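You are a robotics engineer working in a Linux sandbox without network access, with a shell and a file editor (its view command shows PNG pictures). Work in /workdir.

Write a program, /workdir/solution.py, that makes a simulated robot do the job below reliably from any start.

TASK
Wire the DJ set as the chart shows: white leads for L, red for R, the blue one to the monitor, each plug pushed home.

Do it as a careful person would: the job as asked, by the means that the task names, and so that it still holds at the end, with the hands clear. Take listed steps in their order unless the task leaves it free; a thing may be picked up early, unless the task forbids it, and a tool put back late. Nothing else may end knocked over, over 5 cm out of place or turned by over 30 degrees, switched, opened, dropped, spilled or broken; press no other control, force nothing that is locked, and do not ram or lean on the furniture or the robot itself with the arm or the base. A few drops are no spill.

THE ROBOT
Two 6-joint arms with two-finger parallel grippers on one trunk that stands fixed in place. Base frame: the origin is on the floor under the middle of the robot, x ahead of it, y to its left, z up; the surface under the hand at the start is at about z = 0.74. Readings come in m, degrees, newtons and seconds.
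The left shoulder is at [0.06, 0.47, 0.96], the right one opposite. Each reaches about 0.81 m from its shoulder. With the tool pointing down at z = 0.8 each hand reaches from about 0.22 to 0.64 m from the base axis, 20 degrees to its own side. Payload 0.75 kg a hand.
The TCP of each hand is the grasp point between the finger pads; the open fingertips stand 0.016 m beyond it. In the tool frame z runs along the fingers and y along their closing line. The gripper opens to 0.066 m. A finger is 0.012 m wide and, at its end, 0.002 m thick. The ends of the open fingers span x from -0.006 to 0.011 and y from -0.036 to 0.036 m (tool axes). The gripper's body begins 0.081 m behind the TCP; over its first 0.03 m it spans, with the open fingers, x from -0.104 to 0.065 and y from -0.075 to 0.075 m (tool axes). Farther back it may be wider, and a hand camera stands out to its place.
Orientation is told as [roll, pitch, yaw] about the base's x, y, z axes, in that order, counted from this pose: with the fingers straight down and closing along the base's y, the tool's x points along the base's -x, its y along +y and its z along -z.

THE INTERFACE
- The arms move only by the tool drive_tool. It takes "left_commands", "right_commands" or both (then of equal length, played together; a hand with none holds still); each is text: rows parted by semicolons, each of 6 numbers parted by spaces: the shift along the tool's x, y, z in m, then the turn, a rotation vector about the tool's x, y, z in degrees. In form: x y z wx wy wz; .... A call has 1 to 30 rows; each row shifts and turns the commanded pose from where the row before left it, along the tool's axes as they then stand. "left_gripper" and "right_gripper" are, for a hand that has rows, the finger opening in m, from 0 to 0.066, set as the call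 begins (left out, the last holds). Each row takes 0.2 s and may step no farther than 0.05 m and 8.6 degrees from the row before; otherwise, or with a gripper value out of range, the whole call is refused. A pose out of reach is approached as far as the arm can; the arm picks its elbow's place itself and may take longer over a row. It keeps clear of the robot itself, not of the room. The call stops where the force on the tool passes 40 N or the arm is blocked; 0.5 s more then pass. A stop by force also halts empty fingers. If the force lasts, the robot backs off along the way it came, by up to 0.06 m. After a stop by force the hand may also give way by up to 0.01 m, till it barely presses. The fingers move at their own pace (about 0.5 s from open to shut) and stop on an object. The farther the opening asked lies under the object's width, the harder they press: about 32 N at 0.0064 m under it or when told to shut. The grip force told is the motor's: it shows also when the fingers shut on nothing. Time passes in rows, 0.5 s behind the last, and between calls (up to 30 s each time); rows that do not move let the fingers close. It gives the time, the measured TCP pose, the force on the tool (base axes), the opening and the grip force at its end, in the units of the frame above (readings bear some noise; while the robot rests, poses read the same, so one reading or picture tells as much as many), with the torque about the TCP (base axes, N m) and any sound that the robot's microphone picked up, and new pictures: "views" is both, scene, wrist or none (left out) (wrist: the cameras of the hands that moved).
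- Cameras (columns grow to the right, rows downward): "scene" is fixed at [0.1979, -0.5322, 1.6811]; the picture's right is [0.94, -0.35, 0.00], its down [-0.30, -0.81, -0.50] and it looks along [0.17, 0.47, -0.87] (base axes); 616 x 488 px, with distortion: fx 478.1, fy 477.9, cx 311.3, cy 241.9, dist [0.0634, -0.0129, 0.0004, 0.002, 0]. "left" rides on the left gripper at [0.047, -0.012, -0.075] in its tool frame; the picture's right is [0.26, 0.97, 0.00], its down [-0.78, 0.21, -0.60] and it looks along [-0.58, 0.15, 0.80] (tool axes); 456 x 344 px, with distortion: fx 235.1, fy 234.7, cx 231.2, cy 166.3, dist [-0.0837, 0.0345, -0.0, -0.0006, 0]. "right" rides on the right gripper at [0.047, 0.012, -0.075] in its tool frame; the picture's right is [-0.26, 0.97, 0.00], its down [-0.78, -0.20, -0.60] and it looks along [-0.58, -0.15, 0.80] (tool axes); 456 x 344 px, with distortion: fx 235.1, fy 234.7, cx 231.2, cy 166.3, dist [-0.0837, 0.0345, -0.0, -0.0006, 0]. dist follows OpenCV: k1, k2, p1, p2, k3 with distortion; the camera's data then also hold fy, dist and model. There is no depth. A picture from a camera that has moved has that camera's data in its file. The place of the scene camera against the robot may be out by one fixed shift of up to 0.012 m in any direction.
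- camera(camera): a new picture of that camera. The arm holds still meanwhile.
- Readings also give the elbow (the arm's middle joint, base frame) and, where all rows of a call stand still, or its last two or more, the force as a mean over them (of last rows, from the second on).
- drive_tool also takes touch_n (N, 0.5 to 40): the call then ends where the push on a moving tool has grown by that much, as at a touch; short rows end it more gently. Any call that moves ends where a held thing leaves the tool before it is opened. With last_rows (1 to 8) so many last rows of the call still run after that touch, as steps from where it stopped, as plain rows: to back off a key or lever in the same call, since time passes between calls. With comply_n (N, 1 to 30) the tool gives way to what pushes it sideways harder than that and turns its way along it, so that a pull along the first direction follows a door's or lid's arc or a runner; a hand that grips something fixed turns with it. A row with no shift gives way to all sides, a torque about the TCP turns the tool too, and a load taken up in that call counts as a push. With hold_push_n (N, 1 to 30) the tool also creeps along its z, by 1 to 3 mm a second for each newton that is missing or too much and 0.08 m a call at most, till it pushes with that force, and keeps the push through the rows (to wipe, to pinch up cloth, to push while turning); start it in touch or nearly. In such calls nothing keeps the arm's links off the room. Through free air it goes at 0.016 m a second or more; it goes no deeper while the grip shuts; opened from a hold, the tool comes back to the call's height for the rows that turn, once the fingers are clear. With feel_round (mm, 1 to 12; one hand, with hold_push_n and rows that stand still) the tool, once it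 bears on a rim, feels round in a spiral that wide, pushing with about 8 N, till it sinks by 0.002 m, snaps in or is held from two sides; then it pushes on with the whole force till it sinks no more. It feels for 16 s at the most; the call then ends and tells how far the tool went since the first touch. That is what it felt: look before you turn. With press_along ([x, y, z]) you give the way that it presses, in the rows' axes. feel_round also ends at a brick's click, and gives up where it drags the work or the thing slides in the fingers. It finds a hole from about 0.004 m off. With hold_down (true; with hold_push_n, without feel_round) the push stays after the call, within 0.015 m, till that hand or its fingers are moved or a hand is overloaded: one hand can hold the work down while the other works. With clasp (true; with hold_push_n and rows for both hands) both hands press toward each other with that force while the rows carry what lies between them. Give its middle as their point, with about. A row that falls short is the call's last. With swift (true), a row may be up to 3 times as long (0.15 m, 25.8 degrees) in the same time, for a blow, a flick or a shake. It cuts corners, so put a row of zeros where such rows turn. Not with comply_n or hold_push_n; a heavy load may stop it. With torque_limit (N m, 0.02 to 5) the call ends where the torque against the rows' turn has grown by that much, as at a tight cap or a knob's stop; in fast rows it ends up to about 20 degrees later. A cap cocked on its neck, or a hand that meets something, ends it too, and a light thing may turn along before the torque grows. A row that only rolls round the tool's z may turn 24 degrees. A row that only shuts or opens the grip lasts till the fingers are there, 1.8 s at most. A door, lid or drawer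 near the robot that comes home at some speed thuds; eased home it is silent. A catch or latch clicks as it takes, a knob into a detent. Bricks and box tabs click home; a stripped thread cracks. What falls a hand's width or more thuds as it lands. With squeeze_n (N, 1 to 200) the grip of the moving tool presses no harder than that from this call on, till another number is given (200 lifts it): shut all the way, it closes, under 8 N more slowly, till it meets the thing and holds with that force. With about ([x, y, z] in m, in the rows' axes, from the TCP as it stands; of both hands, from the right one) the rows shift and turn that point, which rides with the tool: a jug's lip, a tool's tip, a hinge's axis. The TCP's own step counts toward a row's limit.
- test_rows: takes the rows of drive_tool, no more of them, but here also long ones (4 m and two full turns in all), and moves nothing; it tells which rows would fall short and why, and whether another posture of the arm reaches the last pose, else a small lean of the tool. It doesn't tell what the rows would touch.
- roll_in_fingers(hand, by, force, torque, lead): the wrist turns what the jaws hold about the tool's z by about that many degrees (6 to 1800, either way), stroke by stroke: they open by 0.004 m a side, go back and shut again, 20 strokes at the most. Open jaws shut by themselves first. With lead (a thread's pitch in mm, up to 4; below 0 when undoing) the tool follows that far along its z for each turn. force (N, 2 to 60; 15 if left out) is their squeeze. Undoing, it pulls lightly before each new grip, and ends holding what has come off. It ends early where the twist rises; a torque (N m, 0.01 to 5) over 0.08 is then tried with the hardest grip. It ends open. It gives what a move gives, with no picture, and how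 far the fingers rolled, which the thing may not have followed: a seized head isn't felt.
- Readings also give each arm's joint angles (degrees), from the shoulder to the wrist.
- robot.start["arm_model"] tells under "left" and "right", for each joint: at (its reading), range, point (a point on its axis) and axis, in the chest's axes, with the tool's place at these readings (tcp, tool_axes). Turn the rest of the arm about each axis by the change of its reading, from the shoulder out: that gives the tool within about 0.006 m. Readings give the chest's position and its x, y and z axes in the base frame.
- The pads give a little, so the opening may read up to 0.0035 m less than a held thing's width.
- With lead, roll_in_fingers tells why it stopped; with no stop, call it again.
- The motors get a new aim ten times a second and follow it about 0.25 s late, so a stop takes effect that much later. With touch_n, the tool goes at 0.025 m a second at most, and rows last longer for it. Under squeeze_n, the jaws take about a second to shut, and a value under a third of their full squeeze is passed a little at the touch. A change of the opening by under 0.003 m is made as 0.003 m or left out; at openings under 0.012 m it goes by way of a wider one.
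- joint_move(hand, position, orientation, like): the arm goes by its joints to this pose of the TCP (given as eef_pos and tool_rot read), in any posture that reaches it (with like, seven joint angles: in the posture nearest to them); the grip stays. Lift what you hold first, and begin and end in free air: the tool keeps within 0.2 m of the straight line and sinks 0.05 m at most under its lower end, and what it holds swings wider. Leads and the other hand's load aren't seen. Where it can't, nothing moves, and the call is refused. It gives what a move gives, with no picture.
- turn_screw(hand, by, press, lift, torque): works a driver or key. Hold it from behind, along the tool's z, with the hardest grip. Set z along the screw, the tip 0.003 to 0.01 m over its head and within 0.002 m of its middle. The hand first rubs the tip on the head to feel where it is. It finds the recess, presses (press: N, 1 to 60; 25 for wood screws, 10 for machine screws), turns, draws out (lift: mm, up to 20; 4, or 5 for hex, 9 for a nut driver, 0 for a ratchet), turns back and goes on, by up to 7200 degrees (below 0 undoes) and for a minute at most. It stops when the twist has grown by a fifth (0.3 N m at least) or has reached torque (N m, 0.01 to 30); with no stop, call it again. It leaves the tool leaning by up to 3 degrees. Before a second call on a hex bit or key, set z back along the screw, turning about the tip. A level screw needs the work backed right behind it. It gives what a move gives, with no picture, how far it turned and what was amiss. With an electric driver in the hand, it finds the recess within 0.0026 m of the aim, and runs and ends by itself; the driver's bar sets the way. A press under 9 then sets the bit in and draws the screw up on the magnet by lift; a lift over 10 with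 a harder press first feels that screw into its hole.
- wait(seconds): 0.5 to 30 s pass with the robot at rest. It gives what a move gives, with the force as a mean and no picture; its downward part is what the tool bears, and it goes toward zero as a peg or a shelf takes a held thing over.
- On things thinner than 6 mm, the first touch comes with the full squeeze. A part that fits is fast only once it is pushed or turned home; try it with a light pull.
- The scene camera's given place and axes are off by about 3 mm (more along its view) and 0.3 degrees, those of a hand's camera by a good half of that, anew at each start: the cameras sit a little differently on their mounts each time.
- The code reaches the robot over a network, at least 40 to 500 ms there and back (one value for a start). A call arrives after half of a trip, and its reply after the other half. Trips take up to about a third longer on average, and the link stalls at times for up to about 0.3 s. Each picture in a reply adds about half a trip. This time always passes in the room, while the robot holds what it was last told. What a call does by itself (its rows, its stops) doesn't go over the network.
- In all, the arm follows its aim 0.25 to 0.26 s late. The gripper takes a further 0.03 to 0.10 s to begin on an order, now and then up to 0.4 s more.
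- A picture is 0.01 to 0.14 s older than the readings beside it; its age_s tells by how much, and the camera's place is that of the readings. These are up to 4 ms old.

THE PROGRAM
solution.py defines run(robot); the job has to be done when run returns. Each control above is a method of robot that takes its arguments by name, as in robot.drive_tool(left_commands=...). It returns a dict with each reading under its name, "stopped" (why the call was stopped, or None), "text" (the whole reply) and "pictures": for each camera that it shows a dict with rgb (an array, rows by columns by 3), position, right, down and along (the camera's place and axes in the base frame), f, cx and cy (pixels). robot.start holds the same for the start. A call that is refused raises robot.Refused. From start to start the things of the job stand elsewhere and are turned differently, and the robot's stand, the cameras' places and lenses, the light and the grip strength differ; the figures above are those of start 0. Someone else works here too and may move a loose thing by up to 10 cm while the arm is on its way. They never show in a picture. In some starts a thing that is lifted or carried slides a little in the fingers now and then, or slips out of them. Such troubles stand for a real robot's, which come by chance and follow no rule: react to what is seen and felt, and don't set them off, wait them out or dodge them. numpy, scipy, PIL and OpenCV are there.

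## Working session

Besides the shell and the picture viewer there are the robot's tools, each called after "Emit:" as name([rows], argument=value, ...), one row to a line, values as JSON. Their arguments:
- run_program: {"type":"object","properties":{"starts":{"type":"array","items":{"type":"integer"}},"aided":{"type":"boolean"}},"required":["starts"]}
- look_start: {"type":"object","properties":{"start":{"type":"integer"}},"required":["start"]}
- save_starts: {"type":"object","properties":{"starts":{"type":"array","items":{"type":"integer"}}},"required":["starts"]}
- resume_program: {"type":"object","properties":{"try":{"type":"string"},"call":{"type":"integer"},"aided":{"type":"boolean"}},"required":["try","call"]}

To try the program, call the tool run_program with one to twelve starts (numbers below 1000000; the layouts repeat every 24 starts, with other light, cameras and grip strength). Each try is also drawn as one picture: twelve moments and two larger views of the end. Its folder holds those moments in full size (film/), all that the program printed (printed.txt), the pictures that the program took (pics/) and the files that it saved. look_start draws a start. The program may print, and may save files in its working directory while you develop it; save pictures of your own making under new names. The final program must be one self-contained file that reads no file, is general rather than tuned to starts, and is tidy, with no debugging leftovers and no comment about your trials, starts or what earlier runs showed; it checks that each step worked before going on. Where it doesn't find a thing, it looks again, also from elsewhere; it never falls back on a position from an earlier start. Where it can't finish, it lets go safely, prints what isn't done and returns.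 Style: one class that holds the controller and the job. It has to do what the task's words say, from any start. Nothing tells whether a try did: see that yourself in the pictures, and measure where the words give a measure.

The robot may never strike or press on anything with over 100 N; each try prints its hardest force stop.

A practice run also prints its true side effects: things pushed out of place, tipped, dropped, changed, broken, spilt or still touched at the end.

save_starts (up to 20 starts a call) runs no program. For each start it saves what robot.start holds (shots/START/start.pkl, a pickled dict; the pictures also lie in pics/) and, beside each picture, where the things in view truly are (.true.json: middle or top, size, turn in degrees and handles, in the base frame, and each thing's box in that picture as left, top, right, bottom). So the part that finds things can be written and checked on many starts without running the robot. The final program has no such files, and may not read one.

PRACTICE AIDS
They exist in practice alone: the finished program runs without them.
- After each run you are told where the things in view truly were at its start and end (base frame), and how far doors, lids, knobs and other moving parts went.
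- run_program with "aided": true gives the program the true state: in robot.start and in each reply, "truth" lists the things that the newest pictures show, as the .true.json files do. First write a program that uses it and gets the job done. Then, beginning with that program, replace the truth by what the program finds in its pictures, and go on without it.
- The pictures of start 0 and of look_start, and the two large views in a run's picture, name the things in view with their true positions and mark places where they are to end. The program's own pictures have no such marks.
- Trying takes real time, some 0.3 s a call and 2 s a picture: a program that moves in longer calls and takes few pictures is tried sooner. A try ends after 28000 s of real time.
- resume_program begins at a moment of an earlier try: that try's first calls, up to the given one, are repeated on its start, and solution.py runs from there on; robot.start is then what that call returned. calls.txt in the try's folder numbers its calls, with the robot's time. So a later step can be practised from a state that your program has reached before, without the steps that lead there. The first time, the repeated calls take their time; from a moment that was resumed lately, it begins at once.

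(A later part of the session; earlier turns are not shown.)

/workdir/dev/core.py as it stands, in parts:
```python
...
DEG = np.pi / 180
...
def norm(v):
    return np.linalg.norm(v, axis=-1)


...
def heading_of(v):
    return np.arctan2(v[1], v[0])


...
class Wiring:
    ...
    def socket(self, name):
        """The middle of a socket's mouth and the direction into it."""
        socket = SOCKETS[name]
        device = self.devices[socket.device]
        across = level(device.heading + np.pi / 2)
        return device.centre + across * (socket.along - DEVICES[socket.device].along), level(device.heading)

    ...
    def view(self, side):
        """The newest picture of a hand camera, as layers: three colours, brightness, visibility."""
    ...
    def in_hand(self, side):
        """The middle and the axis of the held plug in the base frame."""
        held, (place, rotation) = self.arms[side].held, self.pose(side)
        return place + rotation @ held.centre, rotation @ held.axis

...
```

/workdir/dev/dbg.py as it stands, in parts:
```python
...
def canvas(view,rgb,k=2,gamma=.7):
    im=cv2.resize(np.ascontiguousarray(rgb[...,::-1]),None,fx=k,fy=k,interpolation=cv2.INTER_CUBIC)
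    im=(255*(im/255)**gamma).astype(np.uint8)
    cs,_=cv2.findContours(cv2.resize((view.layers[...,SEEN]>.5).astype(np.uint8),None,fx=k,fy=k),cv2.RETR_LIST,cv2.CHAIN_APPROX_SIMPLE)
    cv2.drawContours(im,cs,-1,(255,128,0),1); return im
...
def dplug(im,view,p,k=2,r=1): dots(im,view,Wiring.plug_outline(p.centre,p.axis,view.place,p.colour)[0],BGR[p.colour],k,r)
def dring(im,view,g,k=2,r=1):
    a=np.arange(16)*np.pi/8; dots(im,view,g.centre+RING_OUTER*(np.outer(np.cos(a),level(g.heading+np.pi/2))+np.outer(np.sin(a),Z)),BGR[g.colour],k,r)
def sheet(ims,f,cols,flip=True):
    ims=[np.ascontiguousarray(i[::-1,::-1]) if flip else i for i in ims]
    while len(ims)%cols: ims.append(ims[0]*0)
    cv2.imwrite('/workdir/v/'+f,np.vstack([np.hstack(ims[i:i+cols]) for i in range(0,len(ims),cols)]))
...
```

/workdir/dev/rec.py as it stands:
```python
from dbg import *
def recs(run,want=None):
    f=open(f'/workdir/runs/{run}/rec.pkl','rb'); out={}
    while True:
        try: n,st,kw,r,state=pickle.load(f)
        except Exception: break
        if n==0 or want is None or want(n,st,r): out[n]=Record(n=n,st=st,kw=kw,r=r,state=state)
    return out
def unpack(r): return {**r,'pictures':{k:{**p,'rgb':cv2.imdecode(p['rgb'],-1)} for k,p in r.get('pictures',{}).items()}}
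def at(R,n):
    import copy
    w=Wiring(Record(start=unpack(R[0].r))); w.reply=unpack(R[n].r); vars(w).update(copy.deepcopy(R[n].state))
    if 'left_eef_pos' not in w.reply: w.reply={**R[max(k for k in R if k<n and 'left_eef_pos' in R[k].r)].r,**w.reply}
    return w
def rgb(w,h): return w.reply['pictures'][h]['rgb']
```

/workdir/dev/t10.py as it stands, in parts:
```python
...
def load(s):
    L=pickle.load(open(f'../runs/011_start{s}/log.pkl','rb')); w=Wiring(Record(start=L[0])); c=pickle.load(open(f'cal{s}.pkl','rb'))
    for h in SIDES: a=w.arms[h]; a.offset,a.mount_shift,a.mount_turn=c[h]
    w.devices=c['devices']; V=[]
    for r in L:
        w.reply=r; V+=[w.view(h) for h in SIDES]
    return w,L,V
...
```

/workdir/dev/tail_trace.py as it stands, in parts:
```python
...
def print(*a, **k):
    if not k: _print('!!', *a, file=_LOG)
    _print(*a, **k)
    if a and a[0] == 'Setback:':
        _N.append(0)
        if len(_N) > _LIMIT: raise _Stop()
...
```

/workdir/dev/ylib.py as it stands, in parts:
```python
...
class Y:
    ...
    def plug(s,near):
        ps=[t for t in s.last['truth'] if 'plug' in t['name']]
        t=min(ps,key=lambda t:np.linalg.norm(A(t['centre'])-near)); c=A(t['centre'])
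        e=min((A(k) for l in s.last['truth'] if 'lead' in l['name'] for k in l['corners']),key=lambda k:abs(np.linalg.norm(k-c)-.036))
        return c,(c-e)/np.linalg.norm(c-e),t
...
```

```bash
cd /workdir; grep -v "^  ring.* [2-9]$XXX" runs/013_start0/log.txt | cut -c1-200 | sed -n 18,175p
```

```text
  spot [-5. 26.] True
#14 t76.6 pick>move r[ 483.1 -323.7  781.8] F[1 1 2] o25.9 PIC  
#15 t79.0 pick>feel r[ 491.1 -322.8  760. ] F[-12  -5  11] o26.6   
#16 t80.7 pick>grip r[ 492.5 -322.4  759.2] F[-5 -2  4] o12.6   
#17 t83.4 pick>move r[ 469.4 -273.4  808.5] F[ 5  2 -4] o12.6 PIC  
  held True [ 1.5  1.  11.6] tilt 12.6 yaw 0.1 tip [-43.4   1.1  21.7] share 0.81
#18 t87.0 other_end>travel>move r[ 393.2 -557.9  820.6] F[ 5  0 -4] o12.6   
#19 t89.1 other_end>tour>move l[ 228.7  261.3 1001. ] F[-2  4 -3] o65.9 PIC  
#20 t91.4 other_end>tour>move l[ 228.2  102.5 1002.5] F[-4  6 -3] o65.9 PIC  
  NOTE w291,282,89 w272,-267,-92 w422,-369,-88 w358,177,104 w498,-320,-87 w467,227,95?
#21 t94.9 other_end>travel>move l[ 226.7  418.4 1000.6] F[ 5 -2  2] o65.9   
#22 t97.1 other_end>travel>move r[ 391.1 -555.   959.8] F[ 0  0 -3] o12.6   
#23 t99.0 other_end>tour>move l[328.2 340.8 981.5] F[-6  2 -1] o65.9 PIC  
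#24 t101.2 other_end>tour>move l[327.  182.4 982.9] F[-6  5 -2] o65.9 PIC  
#25 t103.5 other_end>tour>move l[299.2  43.8 983.9] F[-7 10 -4] o65.9 PIC  
  NOTE w291,282,88 w272,-267,-92 w422,-369,-88 w357,177,108 w498,-320,-87 w436,-82,77
  partner [436.  -82.1 745.4]
#26 t108.0 plug_in>line_up>travel>move l[ 229.   419.5 1001.5] F[ 5 -2  2] o65.9   
#27 t111.9 plug_in>line_up>travel>move r[ 407.3 -245.9  796.4] F[ 0 -1  2] o12.6 PIC  
  held True [ 1.4  1.  11.4] tilt 11.7 yaw -0.4 tip [-43.6   0.7  20.7] share 0.38
#28 t114.6 plug_in>line_up>move r[ 451.8 -243.7  790.2] F[-5 -2  1] o12.6 PIC  
  held True [ 1.7  1.  11. ] tilt 12.6 yaw -0.8 tip [-43.1   0.4  21.1] share 0.70
#29 t116.5 plug_in>line_up>move r[ 467.3 -255.1  795.2] F[-6 -3  0] o12.6 PIC  
  held True [ 1.3  1.  10.8] tilt 10.6 yaw -0.3 tip [-43.9   0.8  19.2] share 0.80
#30 t118.4 plug_in>line_up>move r[ 472.9 -254.3  794.7] F[-9 -3  2] o12.6   
#31 t120.2 plug_in>line_up>move r[ 473.1 -254.6  793.7] F[-13  -3   3] o12.6   
#32 t122.1 plug_in>line_up>move r[ 473.2 -254.4  793.2] F[-15  -3   4] o12.6   
  tip gap 5.9 miss [ 0.   0.8 -2.3] -> 0.0
#33 t124.6 plug_in>enter>feel r[ 474.5 -253.1  788.6] F[3 3 0] o12.6   STOP stopped in row 8 (right hand): the force on the tool changed by as much as was asked; the commanded pose now lies on the row
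#34 t142.8 plug_in>enter r[ 483.5 -253.8  790.3] F[-2 -1  3] o12.6   STOP stopped in row 3 (right hand): it sank and bears again, or is held from two sides; the commanded pose is now the measured one
#35 t145.0 plug_in>enter>move r[ 464.7 -253.8  804.4] F[ 6  3 -2] o12.6   
     err r [5.7 1.8 9.5] [ 0.8 -1.6 -0. ] sag [-0.3 -0.7 -0.6  0.1 -0.  -0.3] play [0.3 0.8 0.6 0.1 0.1 0.2]
  tip gap 14.0 miss [ 0.   2.  10.8] -> False
#36 t147.1 plug_in>line_up>travel>move r[ 413.5 -242.4  803.1] F[ 1 -1  3] o12.6 PIC  
     err r [4.6 1.6 8.4] [ 0.4 -1.1  0.2] sag [-0.3 -0.5 -0.5  0.2 -0.1 -0.3] play [0.3 0.9 0.7 0.1 0.1 0.2]
  held True [ 3.5  1.2 10.2] tilt 9.4 yaw -0.3 tip [-41.9   0.9  17.7] share 0.75
!! Setback: this grip does not reach DECK B OUT L
#37 t151.4 let_go>lay_down>travel>move r[ 352.8 -324.3  780.2] F[2 1 2] o12.6   
     err r [ 4.4 -0.9  3. ] [ 0.5 -0.5 -0.1] sag [-0.3 -0.4 -0.4  0.1 -0.  -0.1] play [0.3 1.  0.7 0.1 0.1 0.3]
#38 t153.5 let_go>lay_down>feel r[ 351.4 -324.4  762.2] F[2 0 5] o12.6   
#39 t155.2 let_go>lay_down>release>grip r[ 350.3 -324.6  759.6] F[0 1 2] o25.5   
#40 t157.2 let_go>lay_down>release>move r[ 341.3 -322.6  811.5] F[ 4  3 -4] o25.5   
  let go
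#41 t160.3 survey>tour>move l[ 228.1  418.  1002.2] F[-2  0 -2] o65.9 r[ 227.5  -96.4 1007.2] F[-4 -6 -3] o65.5 PIC  
#42 t162.8 survey>tour>move l[228.  261.5 998.5] F[-4  4 -2] o65.9 r[ 227.4 -256.5 1002.9] F[4 4 1] o65.5 PIC  
#43 t165.3 survey>tour>move l[228.5 102.4 999.7] F[-4  6 -2] o65.9 r[ 228.1 -411.9 1000.4] F[4 2 1] o65.5 PIC  
  NOTE b310,-388,-86 w291,282,89 r330,370,92 w271,-267,-95 r225,-303,-92 b311,162,86 w422,-369,-88 r388,-229,-88 w358,177,103 r242,247,88 w365,-294,-18 r342,-179,-89 w446,-20,81 r378,316,93
== CHOOSE DECK B OUT L right white [ 422.4 -369.3  746.5] ease 0.95 tilt 24 roll 0
#44 t171.1 pick>travel>move l[228.6 419.  999.8] F[ 6 -1  2] o65.9   
#45 t175.8 pick>travel>move r[ 419.1 -343.2  825.5] F[-5 -4  1] o39.6 PIC  
     err r [2.6 0.5 3.2] [ 0.3 -0.6 -0.3] sag [-0.1  0.1 -0.3  0.1  0.3 -0. ] play [0.2 1.  0.5 0.3 0.2 0.2]
  NOTE w291,282,89 w271,-267,-95 w421,-370,-86 w358,177,103 w365,-294,-18 w446,-20,81
  spot [-1. 26.] True
#46 t178.1 pick>move r[ 416.2 -368.9  782.9] F[1 2 2] o25.5 PIC  
#47 t180.5 pick>feel r[ 418.8 -366.8  756.6] F[-5 -1  2] o25.5   
#48 t182.2 pick>grip r[ 419.9 -366.4  756.6] F[-3  0  6] o12.6   
#49 t184.8 pick>move r[ 418.8 -313.9  815. ] F[ 2  1 -3] o12.6 PIC  
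     err r [2.7 1.8 3.8] [ 0.3 -0.3 -0.2] sag [-0.   0.2 -0.2 -0.   0.2  0. ] play [0.1 1.  0.4 0.3 0.1 0.1]
  held True [ 3.4  0.5 10.4] tilt 23.7 yaw -0.4 tip [-38.7   0.2  28.9] share 0.89
#50 t187.9 other_end>travel>move r[ 388.7 -557.1  816.5] F[ 6  0 -3] o12.6   
#51 t190.0 other_end>tour>move l[ 227.7  260.1 1000.3] F[-3  4 -2] o65.9 PIC  
#52 t192.2 other_end>tour>move l[ 227.2  102.5 1003.9] F[-4  6 -2] o65.9 PIC  
  NOTE w291,282,89 w271,-267,-95 w421,-368,-86 w358,177,103? w365,-294,-18 w446,-20,81
#53 t195.7 other_end>travel>move l[ 227.5  419.9 1001. ] F[ 5 -2  1] o65.9   
#54 t197.9 other_end>travel>move r[ 391.  -554.6  955.6] F[-1  0 -4] o12.6   
#55 t199.8 other_end>tour>move l[327.4 341.5 982. ] F[-5  2 -1] o65.9 PIC  
#56 t202.1 other_end>tour>move l[328.  181.6 983.3] F[-5  5 -2] o65.9 PIC  
#57 t204.3 other_end>tour>move l[298.9  43.3 983.9] F[-5  9 -3] o65.9 PIC  
  NOTE w291,282,88 w271,-267,-95 w421,-368,-86 w380,-68,97 w365,-294,-18 w446,-18,79
  partner [380.  -67.7 746. ]
#58 t208.6 plug_in>line_up>travel>move l[ 227.6  420.2 1002. ] F[5 0 2] o65.9   
#59 t212.5 plug_in>line_up>travel>move r[ 411.  -250.9  791.5] F[ 0 -2  2] o12.6 PIC  
  held True [ 3.5  0.6 10.2] tilt 23.4 yaw -0.5 tip [-38.7   0.2  28.4] share 0.39
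#60 t215.2 plug_in>line_up>move r[ 452.6 -252.6  788.5] F[-4 -3  1] o12.6 PIC  
  held True [3.8 0.6 9.9] tilt 23.7 yaw -0.6 tip [-38.4   0.2  28.4] share 0.70
#61 t217.1 plug_in>line_up>move r[ 470.4 -260.1  793.1] F[-5 -2  2] o12.6 PIC  
  held True [3.8 0.8 9.7] tilt 23.8 yaw -0.3 tip [-38.3   0.6  28.2] share 0.72
#62 t218.9 plug_in>line_up>move r[ 475.5 -259.7  792.1] F[-14  -5   6] o12.6   
#63 t220.8 plug_in>line_up>move r[ 480.3 -259.1  794.2] F[-5 -4  2] o12.6   
#64 t222.9 plug_in>line_up>move r[ 477.1 -258.9  793.5] F[-10  -3   5] o12.6   
  tip gap 4.5 miss [-0.   0.6  0.2] -> 0.0
#65 t225.2 plug_in>enter>feel r[ 484.2 -258.8  791.8] F[-1  0  4] o12.6   STOP stopped in row 7 (right hand): the force on the tool changed by as much as was asked; the commanded pose now lies on the 
#66 t231.4 plug_in>enter r[ 494.4 -258.5  794.7] F[-4 -1  6] o12.6   STOP stopped in row 3 (right hand): it sank and bears again, or is held from two sides; the commanded pose is now the measured one
  tip gap -12.4 miss [-0.   0.5 -0. ] -> True
#67 t233.3 plug_in>finish>push_home>push r[ 494.8 -258.4  794.2] F[-26  -5  16] o12.6   
  tip gap -13.1 miss [-0.   0.4  0.4] force 5.0
#68 t235.2 plug_in>finish>push_home>push r[ 494.9 -258.4  794.1] F[-30  -4  15] o12.6   
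  tip gap -13.3 miss [-0.   0.4  0.3] force 10.0
#69 t237.0 plug_in>finish>push_home>push r[ 495.1 -258.3  794. ] F[-35  -5  13] o12.6   
  tip gap -13.5 miss [-0.   0.7  0.2] force 15.0
#70 t238.8 plug_in>finish>push_home>push r[ 495.3 -258.1  794.1] F[-36  -3  10] o12.6   
  tip gap -13.6 miss [-0.   0.8  0.3] force 20.0
#71 t240.7 plug_in>finish>push_home>push r[ 504.2 -261.8  794.9] F[-22   1   0] o12.6   
  tip gap -22.6 miss [ 0.  -2.7  1.8] force 25.0
#72 t242.6 plug_in>finish>push_home>push r[ 508.9 -262.7  794.6] F[-37  -5   7] o12.6  HEARD snap 
  tip gap -27.2 miss [ 0.  -3.9  0.9] force 25.0
#73 t243.9 plug_in>finish>push_home r[ 508.7 -262.6  794.8] F[-10  -3   7] o12.6   
#74 t245.5 plug_in>finish>release>grip r[ 509.5 -262.9  795.3] F[-1 -1  0] o25.5   
#75 t247.6 plug_in>finish>release>move r[ 500.8 -260.9  847.4] F[ 6  4 -2] o25.5 PIC  
== RESULT DECK B OUT L home gap -27.1
#76 t250.7 survey>tour>move l[229.5 419.  999.5] F[-4  1 -2] o65.9 r[ 227.4  -99.2 1000.4] F[-4 -6 -3] o65.5 PIC  
#77 t253.2 survey>tour>move l[ 228.4  260.3 1001.2] F[-3  4 -2] o65.9 r[ 227.7 -257.7 1003.6] F[4 4 1] o65.5 PIC  
#78 t255.7 survey>tour>move l[ 227.8  101.2 1001.9] F[-4  6 -2] o65.9 r[ 228.4 -413.4 1000.6] F[5 2 2] o65.5 PIC  
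  NOTE b310,-388,-86 w291,282,89 r330,370,92 w271,-267,-95 r225,-303,-92 b311,162,86 r388,-229,-88? w353,-68,106* r242,247,88 w365,-294,-18? r342,-179,-89 w446,-18,77 r378,316,92
== CHOOSE CH 2 L right white [353.1 -68.4 746.4] ease 0.97 tilt 24 roll 0
#79 t261.3 pick>travel>move l[ 228.3  420.3 1000.1] F[ 4 -1  1] o65.9   
#80 t266.0 pick>travel>move r[363.8 -91.1 828.7] F[-4 -4  2] o39.6 PIC  
  NOTE w291,282,89 w271,-267,-95 w352,-69,106* w365,-294,-18? w445,-19,76
  spot [-5. 26.] True
#81 t268.5 pick>move r[358.4 -73.1 787.8] F[-4 -5  2] o25.5 PIC  
#82 t271.0 pick>feel r[359.8 -73.2 765.6] F[-6 -7  8] o26.3   
#83 t272.4 pick>feel r[360.6 -72.3 765.8] F[-1 -2 10] o25.9   
#84 t273.9 pick>feel r[360.8 -72.4 765.4] F[ 0 -1 13] o26.3   
#85 t275.6 pick>grip r[359.9 -72.  765.2] F[-4 -4 16] o12.6   
#86 t278.2 pick>move r[ 371.9 -119.9  820.6] F[-1  0 -3] o12.6 PIC  
  held True [ 6.9  1.  10.3] tilt 24.1 yaw 0.2 tip [-35.1   1.2  29.1] share 0.80
#87 t284.6 plug_in>line_up>travel>move r[ 413.6 -115.2  794.6] F[1 2 2] o12.6 PIC  
  held True [ 6.9  0.9 10.4] tilt 24.2 yaw 0.3 tip [-35.    1.1  29.3] share 0.77
#88 t287.2 plug_in>line_up>move r[ 451.2 -125.4  788.8] F[-5 -5  1] o12.6 PIC  
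  held True [ 6.9  0.9 10.5] tilt 24.0 yaw 0.3 tip [-35.1   1.2  29.2] share 0.74
#89 t289.0 plug_in>line_up>move r[ 472.3 -129.1  794.6] F[-6 -5  1] o12.6 PIC  
  held True [ 6.8  0.9 10.5] tilt 24.0 yaw 0.3 tip [-35.2   1.1  29.2] share 0.77
#90 t290.9 plug_in>line_up>move r[ 476.3 -127.   794.1] F[-9 -6  3] o12.2   
#91 t292.5 plug_in>line_up>move r[ 476.2 -127.   792.5] F[-14  -8   3] o12.2   
     err r [-3.9  1.1 -2. ] [-0.1  0.5 -0.2] sag [-0.3  0.2 -0.6  0.2 -0.2 -0.3] play [0.2 0.9 0.4 0.1 0.1 0.3]
#92 t294.3 plug_in>line_up>move r[ 476.3 -127.5  792.5] F[-15  -8   3] o12.2   
     err r [-3.9  0.7 -2.1] [0.2 0.2 0.3] sag [-0.4  0.3 -0.8  0.2  0.  -0.4] play [0.3 0.9 0.6 0.1 0.2 0.3]
  tip gap 6.9 miss [-0.   1.1 -2.2] -> 0.0
#93 t297.0 plug_in>enter>feel r[ 477.5 -124.4  784.8] F[1 3 1] o12.6   STOP stopped in row 9 (right hand): the force on the tool changed by as much as was asked; the commanded pose now lies on the row
#94 t315.2 plug_in>enter r[ 487.  -127.1  787.3] F[-4 -2  5] o12.6   STOP stopped in row 3 (right hand): it sank and bears again, or is held from two sides; the commanded pose is now the measured one
#95 t317.5 plug_in>enter>move r[ 466.7 -127.8  796.8] F[ 6  6 -3] o12.6   
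     err r [3.6 1.2 2.4] [-0.  -0.5 -0.1] sag [-0.4  0.2 -0.6  0.3 -0.1 -0.4] play [0.3 1.  0.7 0.1 0.3 0.3]
  tip gap 16.3 miss [-0.   1.   2.8] -> False
#96 t319.4 plug_in>line_up>travel>move r[ 414.9 -119.6  794.3] F[1 1 1] o12.6 PIC  
  held True [9.  0.9 9.8] tilt 12.2 yaw -0.7 tip [-36.    0.3  19.5] share 0.23
!! Setback: this grip does not reach CH 2 L
#97 t324.1 let_go>lay_down>travel>move r[ 413.  -369.1  777.8] F[2 1 3] o12.6   
#98 t325.9 let_go>lay_down>feel r[ 413.3 -368.3  761.1] F[2 0 8] o12.6   
#99 t327.6 let_go>lay_down>release>grip r[ 411.7 -368.2  758.1] F[ 0 -1  1] o25.5   
#100 t329.7 let_go>lay_down>release>move r[ 400.3 -366.3  807.1] F[ 5  2 -4] o25.5   
  let go
#101 t332.9 survey>tour>move l[ 227.7  417.6 1001.8] F[ 0  1 -2] o65.9 r[ 229.9  -97.5 1004.8] F[-4 -6 -3] o65.9 PIC  
#102 t335.3 survey>tour>move l[ 227.6  260.  1000. ] F[-4  3 -2] o65.9 r[ 228.6 -257.3 1002.5] F[5 4 2] o65.9 PIC  
#103 t337.8 survey>tour>move l[ 229.9  102.6 1005.1] F[-4  7 -2] o65.9 r[ 227.7 -412.7 1000.7] F[4 1 1] o65.9 PIC  
  NOTE b310,-388,-86 w291,282,89 r330,357,91 w271,-267,-95 r225,-302,-92 b311,162,86 r389,-231,-87 w431,-341,-93* r242,247,88 w346,-296,-27 r368,-189,-75 w466,-37,70 r378,316,93
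== CHOOSE CH 2 L right white [ 430.7 -341.3  747.2] ease 0.97 tilt 24 roll 0
#104 t342.8 pick>travel>move l[228.1 420.1 999.8] F[ 4 -2  0] o65.9   
#105 t347.4 pick>travel>move r[ 432.  -312.6  825.8] F[-5 -4  2] o39.6 PIC  
     err r [4.5 3.  2.5] [ 0.4 -0.8 -0.3] sag [-0.   0.1 -0.2  0.   0.   0.3] play [0.1 1.  0.7 0.3 0.3 0.1]
  NOTE w291,282,89 w271,-267,-95 w423,-350,-80* w338,-295,-16 w466,-37,70
  spot [-3. 20.] True
#106 t349.9 pick>move r[ 418.  -346.1  783.2] F[1 1 3] o19.6 PIC  
#107 t352.5 pick>feel r[ 423.1 -336.8  757.9] F[-5 -3  2] o19.6   
#108 t354.2 pick>grip r[ 423.9 -337.3  758.3] F[-3 -2  2] o12.6   
#109 t356.9 pick>move r[ 419.8 -286.   815.7] F[-1 -1 -4] o12.6 PIC  
  held True [-1.   0.6  4.8] tilt 39.2 yaw 0.7 tip [-36.6   1.1  33.8] share 0.73
#110 t361.4 plug_in>line_up>travel>move r[ 413.  -127.2  784.3] F[-3 -4  3] o12.6 PIC  
  held True [-5.5  1.1  7.7] tilt 31.2 yaw 3.2 tip [-44.7   3.7  31.5] share 0.75
```

```bash
cd /workdir; grep -n "ring\|CAL" runs/013_start0/log.txt | cut -c1-150|head -24; cd dev; cat > a2.py <<'E'
from rec import *
R=recs('013_start0',lambda n,st,r: 27<=n<=97)
ims=[]
for n,name in ((27,'DECK B OUT L'),(28,'DECK B OUT L'),(29,'DECK B OUT L'),(75,'DECK B OUT L')):
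    h='right';w=at(R,n); vars(w).update(R[n+1].state); v=w.view(h)
    im=canvas(v,rgb(w,h),4)
    m,i=w.socket(name); dring(im,v,Record(centre=m,heading=0,colour='white'),4)
    if w.arms[h].held:
        c,a=w.in_hand(h); dplug(im,v,Record(colour='red',centre=c,axis=a),4)
    ims.append(im[350:1250,500:1350])
sheet(ims,'a2.png',2)
for n in (29,75):
  for t in R[n].r['truth']:
    if 'deck' in t['name'].lower() or 'white plug' in t['name']: print(n,{k:v for k,v in t.items() if k not in('box','corners')})
E
OMP_NUM_THREADS=1 python3 a2.py | cut -c1-400
```

```text
12:  CAL True [ 0.3  0.1  0.  -0.6 -0.9  1.7] [ 1.   0.2 -0.1 -3.2 -0.   0.6] [0.  0.6 1. ] [-1.5  0.7  0.7] [526.  -30.  783.7]
13:  ring DECK A OUT L True [526.3 237.3 783.4] 0.6 share 1.00 4
14:  ring DECK B OUT L True [ 526.2 -253.2  783.9] 0.7 share 1.00 4
15:  ring AMP IN L True [ 526.5 -403.3  784. ] 0.7 share 1.00 4
16:  ring MONITOR IN True [524.3 371.2 777.8] -0.1 share 1.00 1
42:  ring DECK B OUT L True [ 528.8 -253.9  782.8] -3.7 share 1.00 1
45:  ring DECK B OUT L True [ 526.8 -253.8  783.5] -1.5 share 1.00 2
48:  ring DECK B OUT L True [ 526.3 -253.7  783.6] -0.7 share 0.98 3
61:  ring DECK B OUT L True [ 529.5 -253.9  782.9] -0.1 share 1.00 1
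99:  ring DECK B OUT L True [ 529.8 -253.8  783. ] -0.1 share 1.00 1
102:  ring DECK B OUT L True [ 528.1 -253.8  783.3] 0.1 share 1.00 2
105:  ring DECK B OUT L True [ 528.3 -253.8  783.2] 0.3 share 1.00 3
147:  ring CH 2 L True [ 527.4 -121.1  783.1] 4.4 share 1.00 1
150:  ring CH 2 L True [ 527.5 -121.2  783.1] 3.4 share 1.00 2
153:  ring CH 2 L True [ 527.1 -121.1  783.2] 2.3 share 1.00 3
167:  ring CH 2 L True [ 528.8 -121.5  782.8] 3.0 share 1.00 1
191:  ring CH 2 L True [ 534.4 -122.3  782.8] -23.7 share 1.00 1
194:  ring CH 2 L True [ 527.9 -121.6  783.5] -23.5 share 0.86 2
197:  ring CH 2 L True [ 527.8 -121.6  783.5] -23.2 share 0.77 3
248:  ring DECK A OUT R True [531.6 192.9 782.1] -2.9 share 1.00 1
251:  ring DECK A OUT R True [530.1 192.6 782.3] -1.9 share 1.00 2
254:  ring DECK A OUT R True [529.6 192.5 782.4] -0.7 share 0.99 3
29 {'name': 'white plug', 'centre': [0.447, -0.006, 0.747], 'size': [0.014, 0.014, 0.076], 'yaw': -167.0, 'tilt': 90, 'foot_top_z': [0.74, 0.754]}
29 {'name': 'white plug', 'centre': [0.482, -0.252, 0.781], 'size': [0.014, 0.014, 0.076], 'yaw': 90.0, 'tilt': 91, 'foot_top_z': [0.771, 0.79]}
29 {'name': 'white plug', 'centre': [0.355, 0.187, 0.747], 'size': [0.014, 0.014, 0.076], 'yaw': 12.0, 'tilt': 90, 'foot_top_z': [0.739, 0.755]}
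29 {'name': 'white plug', 'centre': [0.422, -0.378, 0.747], 'size': [0.014, 0.014, 0.076], 'yaw': -177.0, 'tilt': 90, 'foot_top_z': [0.739, 0.755]}
75 {'name': 'white plug', 'centre': [0.448, -0.008, 0.747], 'size': [0.014, 0.014, 0.076], 'yaw': 166.0, 'tilt': 90, 'foot_top_z': [0.738, 0.756]}
75 {'name': 'white plug', 'centre': [0.364, -0.287, 0.748], 'size': [0.014, 0.014, 0.076], 'yaw': 78.0, 'tilt': 85, 'foot_top_z': [0.736, 0.759]}
75 {'name': 'white plug', 'centre': [0.35, -0.058, 0.747], 'size': [0.014, 0.014, 0.076], 'yaw': -164.0, 'tilt': 90, 'foot_top_z': [0.738, 0.756]}
75 {'name': 'white plug', 'centre': [0.518, -0.257, 0.785], 'size': [0.014, 0.014, 0.076], 'yaw': -90.0, 'tilt': 90, 'foot_top_z': [0.777, 0.793]}
```

View /workdir/v/a2.png

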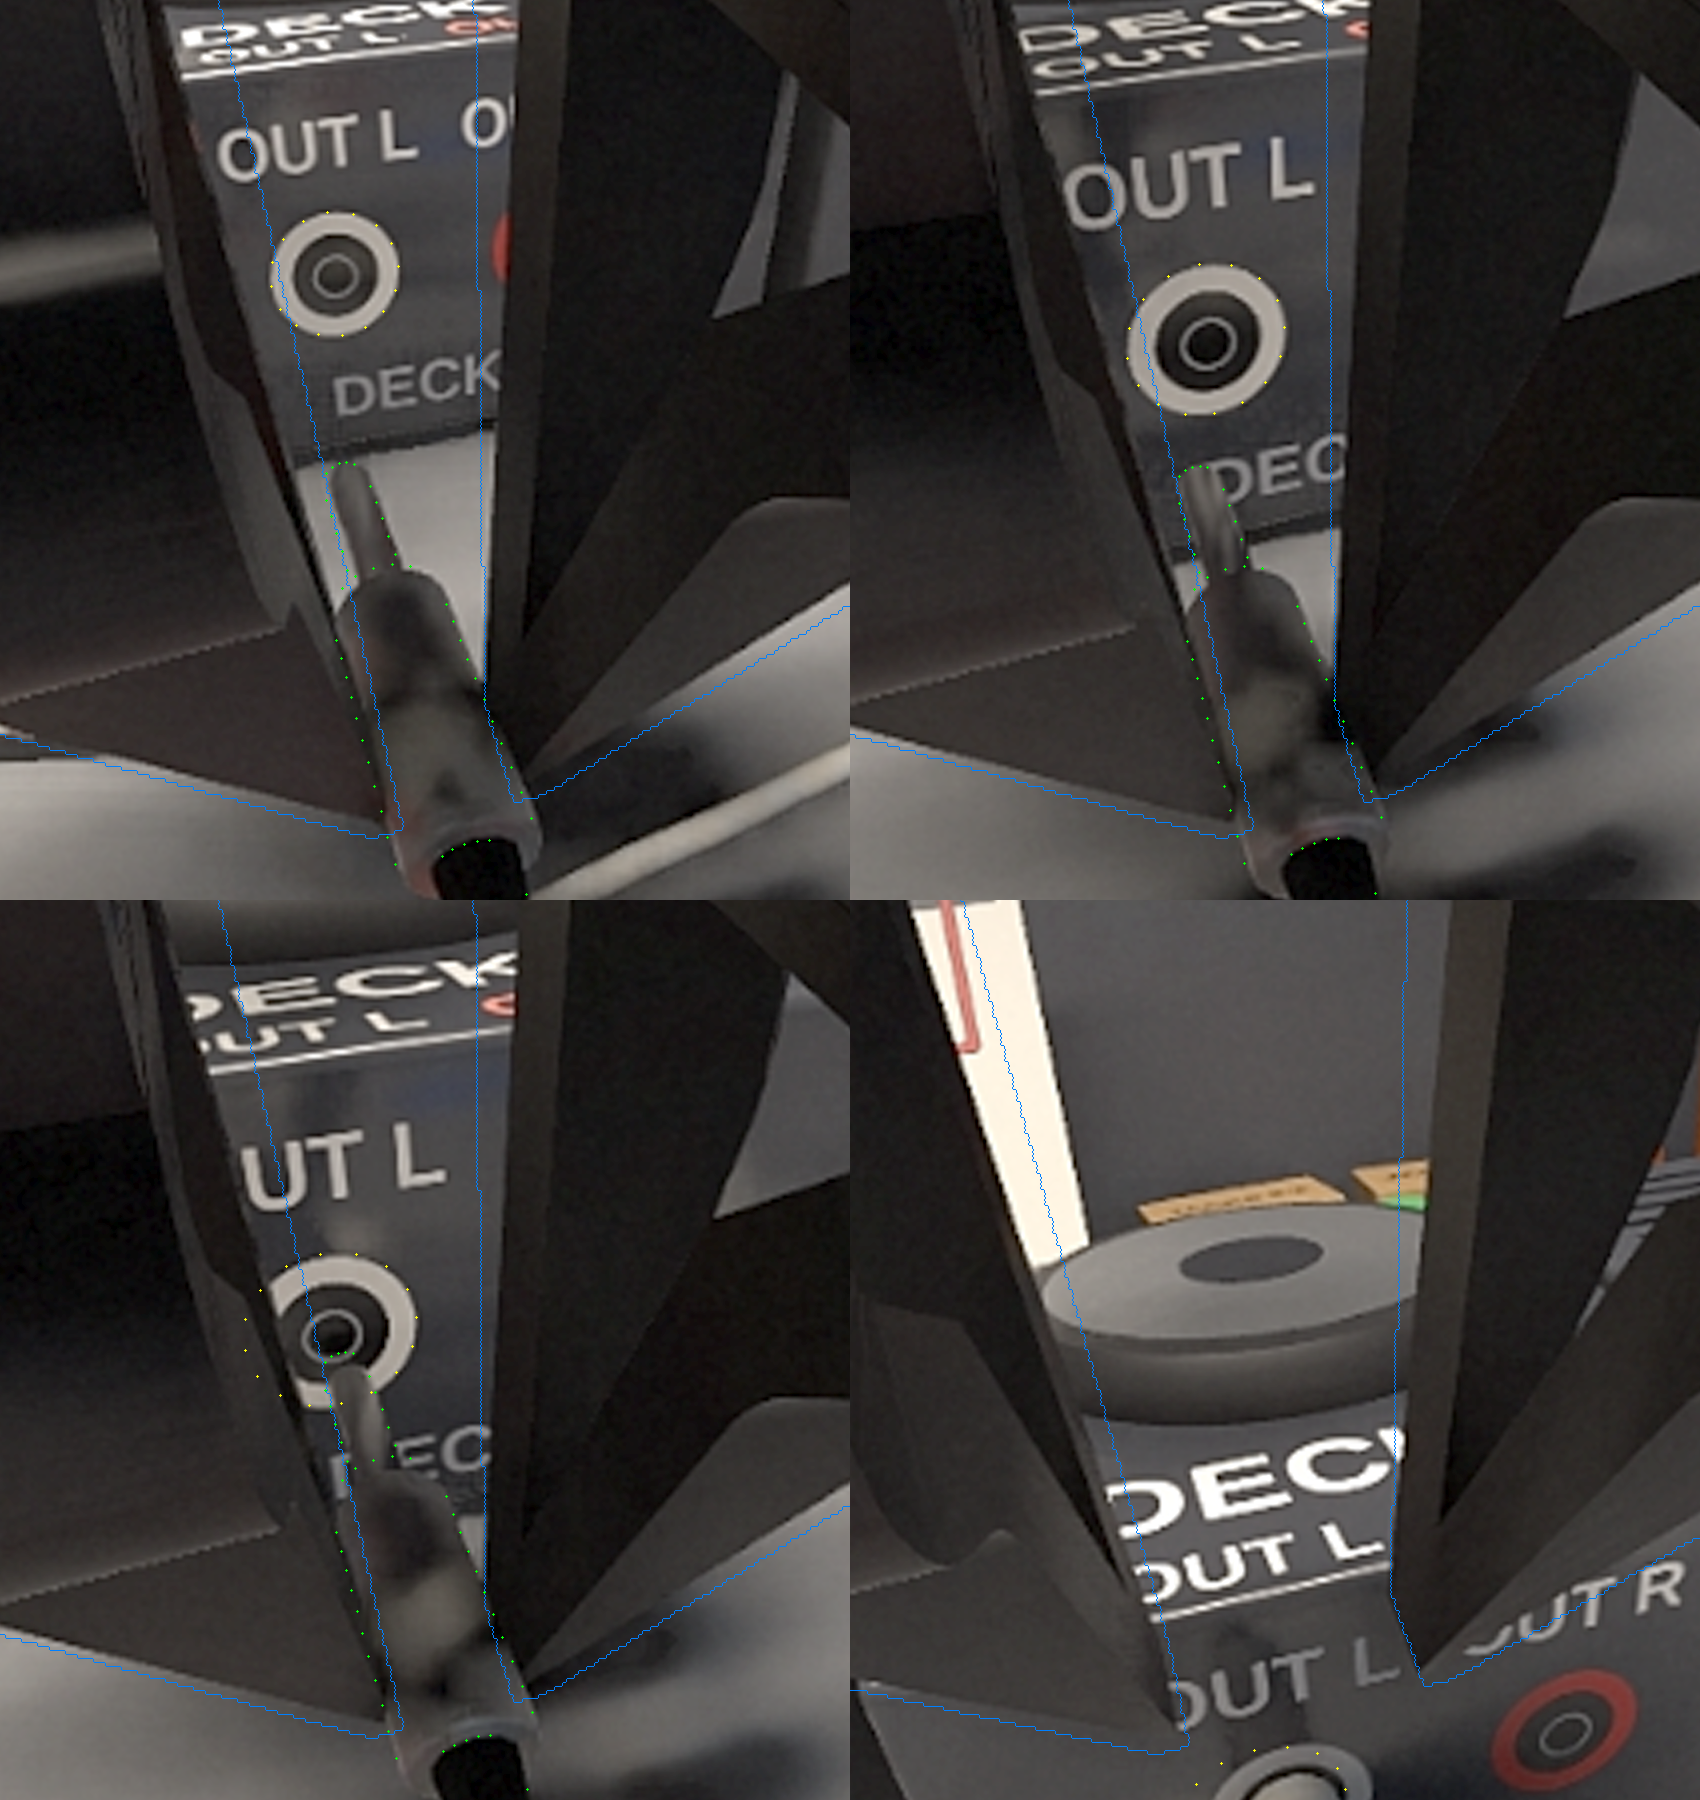

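```bash
cd /workdir/dev; cat > a6.py <<'E'
from rec import *
import sys
for run in sys.argv[1:]:
    R=recs(run,lambda n,st,r: True)
    names={}
    for n in R:
        for t in R[n].r.get('truth',[]): names.setdefault(t['name'],t)
    if run.endswith('0'): print([(k,v['centre'],v['size']) for k,v in names.items() if 'lead' not in k and 'plug' not in k])
    for n in sorted(R)[1:-1]:
        if not R[n].r.get('pictures') or not ('line_up' in R[n].st or R[n].st=='pick>move'): continue
        h=list(R[n].r['pictures'])[0]
        w=at(R,n); vars(w).update(R[n+1].state)
        if not w.arms[h].held: continue
        c,a=w.in_hand(h); c=c+a*.0095
        T=[t for t in R[n].r['truth'] if 'plug' in t['name'] and norm(t['centre']-c)<.025]
        if T:
            t=T[0]; hd=w.arms[h].held
            print(run[-2:],n,h[0],w.arms[h].held.plug.colour[0],R[n].st[-22:],'est',c*1000,'true-est',(t['centre']-c)*1000,'pitch %.1f'%(a[2]/DEG),t['tilt'],'yaw %.1f'%(heading_of(a)/DEG),t['yaw'],'held',hd.centre*1000)
    del R
E
OMP_NUM_THREADS=1 python3 a6.py 013_start0 013_start2 013_start5 | cut -c1-700
```

```text
[]
t0 17 r w pick>move est [ 477.61 -279.78  799.42] true-est [ 0.39 -2.22 -3.42] pitch -0.6 90 yaw -86.3 7.0 held [ 1.52  1.01 11.62]
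t0 27 r w in>line_up>travel>move est [ 418.6  -242.7   784.98] true-est [ 3.4   0.7  -2.98] pitch 0.8 91 yaw 0.3 91.0 held [ 1.44  1.03 11.35]
t0 28 r w plug_in>line_up>move est [ 462.71 -241.6   778.68] true-est [ 3.29 -0.4  -3.68] pitch -0.7 90 yaw -4.1 86.0 held [ 1.75  0.98 11.05]
t0 29 r w plug_in>line_up>move est [ 478.59 -252.34  784.41] true-est [ 3.41  0.34 -3.41] pitch 2.1 91 yaw -1.1 90.0 held [ 1.31  1.03 10.79]
t0 36 r w in>line_up>travel>move est [ 422.47 -239.53  792.5 ] true-est [ 3.53  0.53 -3.5 ] pitch 2.2 93 yaw -0.6 96.0 held [ 3.51  1.18 10.25]
t0 49 r w pick>move est [ 424.96 -324.15  805.85] true-est [-0.96 -0.85  0.15] pitch 0.1 90 yaw -86.0 -174.0 held [ 3.43  0.55 10.41]
t0 59 r w in>line_up>travel>move est [ 421.94 -245.29  781.57] true-est [ 2.06  0.29 -0.57] pitch 0.3 89 yaw 0.2 -82.0 held [ 3.51  0.64 10.17]
t0 60 r w plug_in>line_up>move est [ 462.91 -246.99  778.42] true-est [ 3.09  0.99 -1.42] pitch -0.2 89 yaw 0.1 -82.0 held [3.75 0.62 9.87]
t0 61 r w plug_in>line_up>move est [ 480.68 -254.4   783.17] true-est [ 2.32  0.4  -1.17] pitch -0.0 90 yaw 0.3 -84.0 held [3.79 0.8  9.67]
t0 86 r w pick>move est [ 365.05 -114.1   803.98] true-est [-0.05  6.1  -0.98] pitch 0.2 91 yaw 106.8 -163.0 held [ 6.89  1.01 10.28]
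t0 87 r w in>line_up>travel>move est [ 421.32 -109.71  783.73] true-est [ 3.68  0.71 -1.73] pitch 0.2 90 yaw -0.2 90.0 held [ 6.93  0.89 10.42]
t0 88 r w plug_in>line_up>move est [ 458.38 -119.35  777.45] true-est [ 3.62  1.35 -1.45] pitch -0.0 90 yaw 4.5 94.0 held [ 6.88  0.94 10.45]
t0 89 r w plug_in>line_up>move est [ 479.71 -123.38  783.23] true-est [ 3.29  0.38 -1.23] pitch 0.1 90 yaw 3.4 93.0 held [ 6.85  0.92 10.52]
t0 96 r w in>line_up>travel>move est [ 420.   -114.06  784.9 ] true-est [ 3.    1.06 -0.9 ] pitch 11.8 107 yaw 1.3 101.0 held [8.99 0.86 9.81]
t0 109 r w pick>move est [ 426.73 -297.18  810.99] true-est [-0.73 -1.82 -0.99] pitch -15.3 75 yaw -81.7 6.0 held [-0.95  0.59  4.77]
t0 110 r w in>line_up>travel>move est [ 429.96 -115.96  785.57] true-est [-0.96 -0.04 -1.57] pitch 8.2 90 yaw 5.9 93.0 held [-5.45  1.13  7.66]
t0 111 r w plug_in>line_up>move est [476.76 -88.87 778.42] true-est [-0.76  0.87 -0.42] pitch -2.4 82 yaw -24.2 63.0 held [-4.15  1.04  7.05]
t0 112 r w plug_in>line_up>move est [ 485.54 -102.98  783.78] true-est [-1.54  0.98 -0.78] pitch 1.1 84 yaw -23.9 64.0 held [-4.87  0.72  7.75]
t0 135 l r pick>move est [372.89 268.94 799.66] true-est [-1.89  2.06  0.34] pitch 0.4 90 yaw 89.7 1.0 held [9.25 0.16 8.  ]
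t0 140 l r in>line_up>travel>move est [413.97 177.27 781.52] true-est [ 0.03  0.73 -0.52] pitch -0.7 89 yaw 0.3 -96.0 held [9.34 0.24 7.87]
t0 141 l r plug_in>line_up>move est [463.52 188.65 777.5 ] true-est [ 0.48  0.35 -0.5 ] pitch -0.1 89 yaw -3.7 -97.0 held [9.44 0.03 7.63]
t0 142 l r plug_in>line_up>move est [482.45 194.44 781.98] true-est [-0.45  0.56  0.02] pitch 0.4 89 yaw -2.6 -95.0 held [9.21 0.03 7.65]
t2 17 r r pick>move est [ 472.16 -277.64  802.55] true-est [-1.16 -3.36 -1.55] pitch 0.5 90 yaw -95.7 -4.0 held [-0.14  2.1  12.89]
t2 27 r r in>line_up>travel>move est [ 419.1  -285.39  783.33] true-est [ 2.9  -3.61 -1.33] pitch -0.3 90 yaw -0.7 88.0 held [ 0.1   2.14 12.52]
t2 28 r r plug_in>line_up>move est [ 463.61 -302.08  776.85] true-est [ 4.39 -2.92 -1.85] pitch -0.1 90 yaw 9.6 100.0 held [ 0.3   2.04 12.23]
t2 29 r r plug_in>line_up>move est [ 478.88 -301.15  783.72] true-est [ 4.12 -3.85 -1.72] pitch -0.0 90 yaw 8.4 98.0 held [ 0.33  2.07 11.99]
t2 51 r r pick>move est [421.14 -95.96 806.48] true-est [ 2.86 -5.04  2.52] pitch 5.1 97 yaw 102.3 12.0 held [-5.54  0.89 19.24]
t2 52 r r in>line_up>travel>move est [ 416.39 -153.27  783.3 ] true-est [-1.39 -2.73  2.7 ] pitch 3.9 92 yaw 0.4 -90.0 held [-4.06  1.1  18.46]
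t2 53 r r plug_in>line_up>move est [ 462.7  -154.4   777.87] true-est [-0.7  -2.6   2.13] pitch 0.7 89 yaw -0.4 -91.0 held [-4.01  1.19 18.33]
t2 54 r r plug_in>line_up>move est [ 476.68 -160.28  784.2 ] true-est [-0.68 -2.72  1.8 ] pitch 0.4 88 yaw 0.1 -91.0 held [-3.96  1.13 18.17]
t2 76 r w pick>move est [ 435.75 -401.86  804.  ] true-est [ 0.25 -3.14 -1.  ] pitch 0.1 90 yaw -57.6 32.0 held [-3.95  2.   13.35]
t2 86 r w in>line_up>travel>move est [ 409.56 -257.1   784.44] true-est [ 2.44 -3.9  -0.44] pitch 3.7 93 yaw 5.6 92.0 held [-4.17  1.89 13.07]
t2 105 r w pick>move est [456.17 -93.39 800.41] true-est [ 2.83 -1.61  0.59] pitch -3.7 90 yaw 59.8 -28.0 held [ 1.81  1.05 12.99]
t2 126 l r pick>move est [404.18 330.39 802.22] true-est [ 3.82 -5.39 -0.22] pitch -0.9 90 yaw 81.5 -31.0 held [-4.16  0.34 13.78]
t2 131 l r in>line_up>travel>move est [408.25 184.75 780.59] true-est [ 3.75 -2.75  0.41] pitch 0.8 90 yaw -0.2 -87.0 held [-2.23  0.2  12.92]
t2 132 l r plug_in>line_up>move est [459.01 188.7  775.51] true-est [ 3.99 -3.7  -0.51] pitch -0.4 89 yaw 0.1 -163.0 held [-1.95 -0.03 12.48]
t2 133 l r plug_in>line_up>move est [478.06 196.89 782.4 ] true-est [ 3.94 -3.89 -0.4 ] pitch -0.3 89 yaw 0.1 176.0 held [-1.86  0.04 12.25]
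t2 138 l r in>line_up>travel>move est [421.19 179.87 794.39] true-est [ 5.81 -2.87 -1.39] pitch -6.9 83 yaw 1.1 -155.0 held [ 0.28 -0.28 10.86]
t2 139 l r plug_in>line_up>move est [466.01 185.31 788.14] true-est [ 6.99 -3.31 -1.14] pitch 1.2 91 yaw 1.4 -61.0 held [ 0.55 -0.35 10.44]
t2 140 l r plug_in>line_up>move est [480.63 193.05 789.65] true-est [ 7.37 -3.05 -0.65] pitch 0.6 91 yaw 1.4 -68.0 held [ 0.72 -0.36 10.15]
t2 161 l r pick>move est [339.78 -84.46 802.78] true-est [ 2.22 -3.54  0.22] pitch 0.5 90 yaw -119.0 151.0 held [ 1.61 -0.02 17.67]
t2 162 l r in>line_up>travel>move est [420.3   52.88 784.52] true-est [ 3.7  -2.88  0.48] pitch 0.0 89 yaw -0.4 -86.0 held [ 2.   -0.24 16.93]
t2 163 l r plug_in>line_up>move est [458.7   59.34 778.9 ] true-est [ 4.3  -3.34  0.1 ] pitch -0.5 89 yaw -1.5 -85.0 held [ 2.38 -0.32 16.22]
t2 164 l r plug_in>line_up>move est [477.29  64.93 783.9 ] true-est [ 4.71 -3.93 -0.9 ] pitch 0.0 90 yaw -0.7 -88.0 held [ 2.78 -0.41 15.53]
t5 17 r w pick>move est [ 452.8  -240.74  800.15] true-est [-0.8  -6.26 -2.15] pitch -1.9 90 yaw -88.9 -79.0 held [ 2.04  1.14 10.92]
t5 22 r w in>line_up>travel>move est [ 418.2  -144.75  781.16] true-est [ 5.8  -0.25 -1.16] pitch -0.1 91 yaw -0.8 96.0 held [ 2.03  1.01 11.16]
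t5 23 r w plug_in>line_up>move est [ 464.24 -161.32  778.17] true-est [ 4.76  0.32 -1.17] pitch 1.0 91 yaw 10.7 108.0 held [ 1.23  0.75 11.98]
t5 24 r w plug_in>line_up>move est [ 478.92 -160.82  781.82] true-est [ 5.08  0.82 -0.82] pitch -0.4 90 yaw 8.8 101.0 held [ 1.21  0.68 12.45]
t5 40 l w pick>move est [450.06 108.45 803.26] true-est [ 2.94  4.55 -2.26] pitch -0.7 90 yaw 62.3 -29.0 held [ 0.94 -0.46 12.32]
t5 53 l r pick>move est [437.38 355.33 803.45] true-est [ 0.62  2.67 -0.45] pitch 1.1 91 yaw 76.1 141.0 held [18.96 -0.42  5.31]
```

```bash
cd /workdir; python3 - <<'E'
import json,glob
for s in (0,2,5):
    for f in glob.glob(f'shots/{s}/pics/*scene*.true.json'):
        T=json.load(open(f)); T=T if isinstance(T,list) else T.get('things',T)
        for t in T:
            if 'plug' not in t['name'] and 'lead' not in t['name']: print(s,{k:v for k,v in t.items() if k in('name','centre','size','yaw')})
E
grep -v "  err\|NOTE\|survey>\|other_end" runs/013_start2/log.txt | cut -c1-170 | sed -n 20,75p
```

```text
  spot [-5. 26.] False
#14 t74.1 pick>move r[ 477.2 -266.9  785.9] F[ 0 -1  2] o26.0 PIC  
#15 t76.2 pick>feel r[ 481.6 -264.9  761.7] F[-3 -2  2] o26.0   
#16 t77.7 pick>grip r[ 482.2 -264.6  761.7] F[-6 -4  2] o12.6   
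#17 t79.3 pick>move r[ 471.9 -262.7  816.1] F[ 6  4 -3] o12.6 PIC  
  held True [-0.1  2.1 12.9] tilt 17.4 yaw 0.5 tip [-44.    2.5  26.7] share 0.74
  partner [423.4 -63.9 745.8]
#26 t100.4 plug_in>line_up>travel>move l[233.7 415.  998.3] F[ 4 -1  2] o65.9   
#27 t103.6 plug_in>line_up>travel>move r[ 407.6 -285.4  796.3] F[1 1 1] o12.6 PIC  
  held True [ 0.1  2.1 12.5] tilt 17.7 yaw -0.6 tip [-43.7   1.7  26.5] share 0.78
  ring DECK B OUT R True [ 529.1 -295.4  781.9] 10.1 share 1.00 1
#28 t106.1 plug_in>line_up>move r[ 452.9 -302.8  789.9] F[-5 -3  1] o12.6 PIC  
  held True [ 0.3  2.  12.2] tilt 17.7 yaw -0.9 tip [-43.5   1.3  26.2] share 0.84
  ring DECK B OUT R True [ 525.  -294.4  783.3] 8.1 share 1.00 2
#29 t107.7 plug_in>line_up>move r[ 468.2 -301.8  796.6] F[-5 -2  0] o12.6 PIC  
  held True [ 0.3  2.1 12. ] tilt 17.7 yaw -0.7 tip [-43.5   1.5  26. ] share 0.84
  ring DECK B OUT R True [ 524.6 -294.3  783.5] 6.3 share 1.00 3
#30 t109.3 plug_in>line_up>move r[ 473.4 -299.2  796.9] F[-9 -4  2] o12.6   
  tip gap 4.3 miss [-0.   0.   0.3] -> -0.12217304763960307
#31 t111.4 plug_in>enter>feel r[ 480.  -297.8  793.7] F[-1  3  8] o12.6   STOP stopped in row 7 (right hand): the force on the tool changed by as much as was asked; the c
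#32 t128.9 plug_in>enter r[ 486.2 -296.   797.5] F[-15  -9   0] o12.6   
  tip gap -8.6 miss [-0.1  0.9 -0.3] -> True
#33 t130.5 plug_in>finish>push_home>push r[ 495.3 -290.4  799.6] F[-23  -8  -2] o13.2   
  tip gap -18.4 miss [-0.6  5.4  2.2] force 5.0
#34 t132.1 plug_in>finish>push_home>push r[ 503.2 -288.1  800.5] F[-27  -8  -1] o13.2   
  tip gap -26.6 miss [-0.8  6.9  3.2] force 5.0
#35 t133.8 plug_in>finish>push_home>push r[ 513.2 -284.8  801.3] F[-24  -6  -2] o13.0   
  tip gap -37.0 miss [-1.   9.4  4.3] force 5.0
#36 tNone plug_in>finish>push_home PIC   taken
  held True [13.   3.2  8. ] tilt 15.0 yaw -4.0 tip [-31.3   0.1  19.9] share 0.73
  ring DECK B OUT R False [ 524.6 -294.3  783.5] 6.3 share 0.09 1
#37 t135.5 plug_in>finish>push_home>push r[ 515.2 -284.2  801.5] F[-1  1  5] o12.8   STOP stopped in row 4 (right hand): the force on the tool passed its limit at 40 N (t
  tip gap -25.2 miss [-0.9  8.2  5.4] force 5.0
#38 t136.5 plug_in>finish>push_home r[ 515.2 -284.2  801.6] F[-1  1 -4] o12.8   
#39 t138.0 plug_in>finish>release>grip r[ 514.6 -282.   802.3] F[ 2  3 -4] o25.8   
#40 t139.8 plug_in>finish>release>move r[ 508.4 -276.1  863.9] F[ 7  3 -2] o25.8 PIC  
== RESULT DECK B OUT R in gap None
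== CHOOSE CH 2 R right red [410.9 -61.3 746.7] ease 0.97 tilt 24 roll 0
#44 t152.4 pick>travel>move l[232.6 414.5 996.7] F[ 4 -1  1] o65.9   
#45 t156.8 pick>travel>move r[415.9 -86.9 830.6] F[-5 -4  2] o39.9 PIC  
  spot [-11.  26.] True
#46 t158.6 pick>move r[413.  -72.  787.8] F[-4 -4  2] o25.8 PIC  
#47 t161.0 pick>feel r[412.7 -70.5 761.3] F[-4 -5  4] o25.8   
#48 t162.2 pick>feel r[412.7 -70.  760. ] F[4 2 9] o25.8   
#49 t163.4 pick>feel r[413.1 -70.  760.3] F[-5 -5  7] o25.6   
#50 t164.9 pick>grip r[413.6 -69.1 760.8] F[-5 -5  6] o12.4   
#51 t167.3 pick>move r[ 425.6 -117.4  819.9] F[ 0  1 -4] o12.4 PIC  
  held True [-5.5  0.9 19.2] tilt 19.5 yaw 0.1 tip [-48.9   0.9  34.6] share 0.74
#52 t172.9 plug_in>line_up>travel>move r[ 398.1 -151.9  800.1] F[2 0 2] o12.4 PIC  
  held True [-4.1  1.1 18.5] tilt 15.9 yaw 0.5 tip [-48.3   1.5  31.1] share 0.71
  ring CH 2 R True [ 529.1 -161.8  782.1] -0.1 share 1.00 1
#53 t175.2 plug_in>line_up>move r[ 445.8 -151.6  795.9] F[-5 -4  2] o12.4 PIC  
  held True [-4.   1.2 18.3] tilt 15.7 yaw 0.3 tip [-48.3   1.4  30.7] share 0.71
  ring CH 2 R True [ 524.9 -161.4  783.6] 0.0 share 1.00 2
#54 t176.8 plug_in>line_up>move r[ 460.  -157.7  802.2] F[-6 -4  0] o12.4 PIC  
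  held True [-4.   1.1 18.2] tilt 15.4 yaw 0.6 tip [-48.3   1.6  30.4] share 0.46
```

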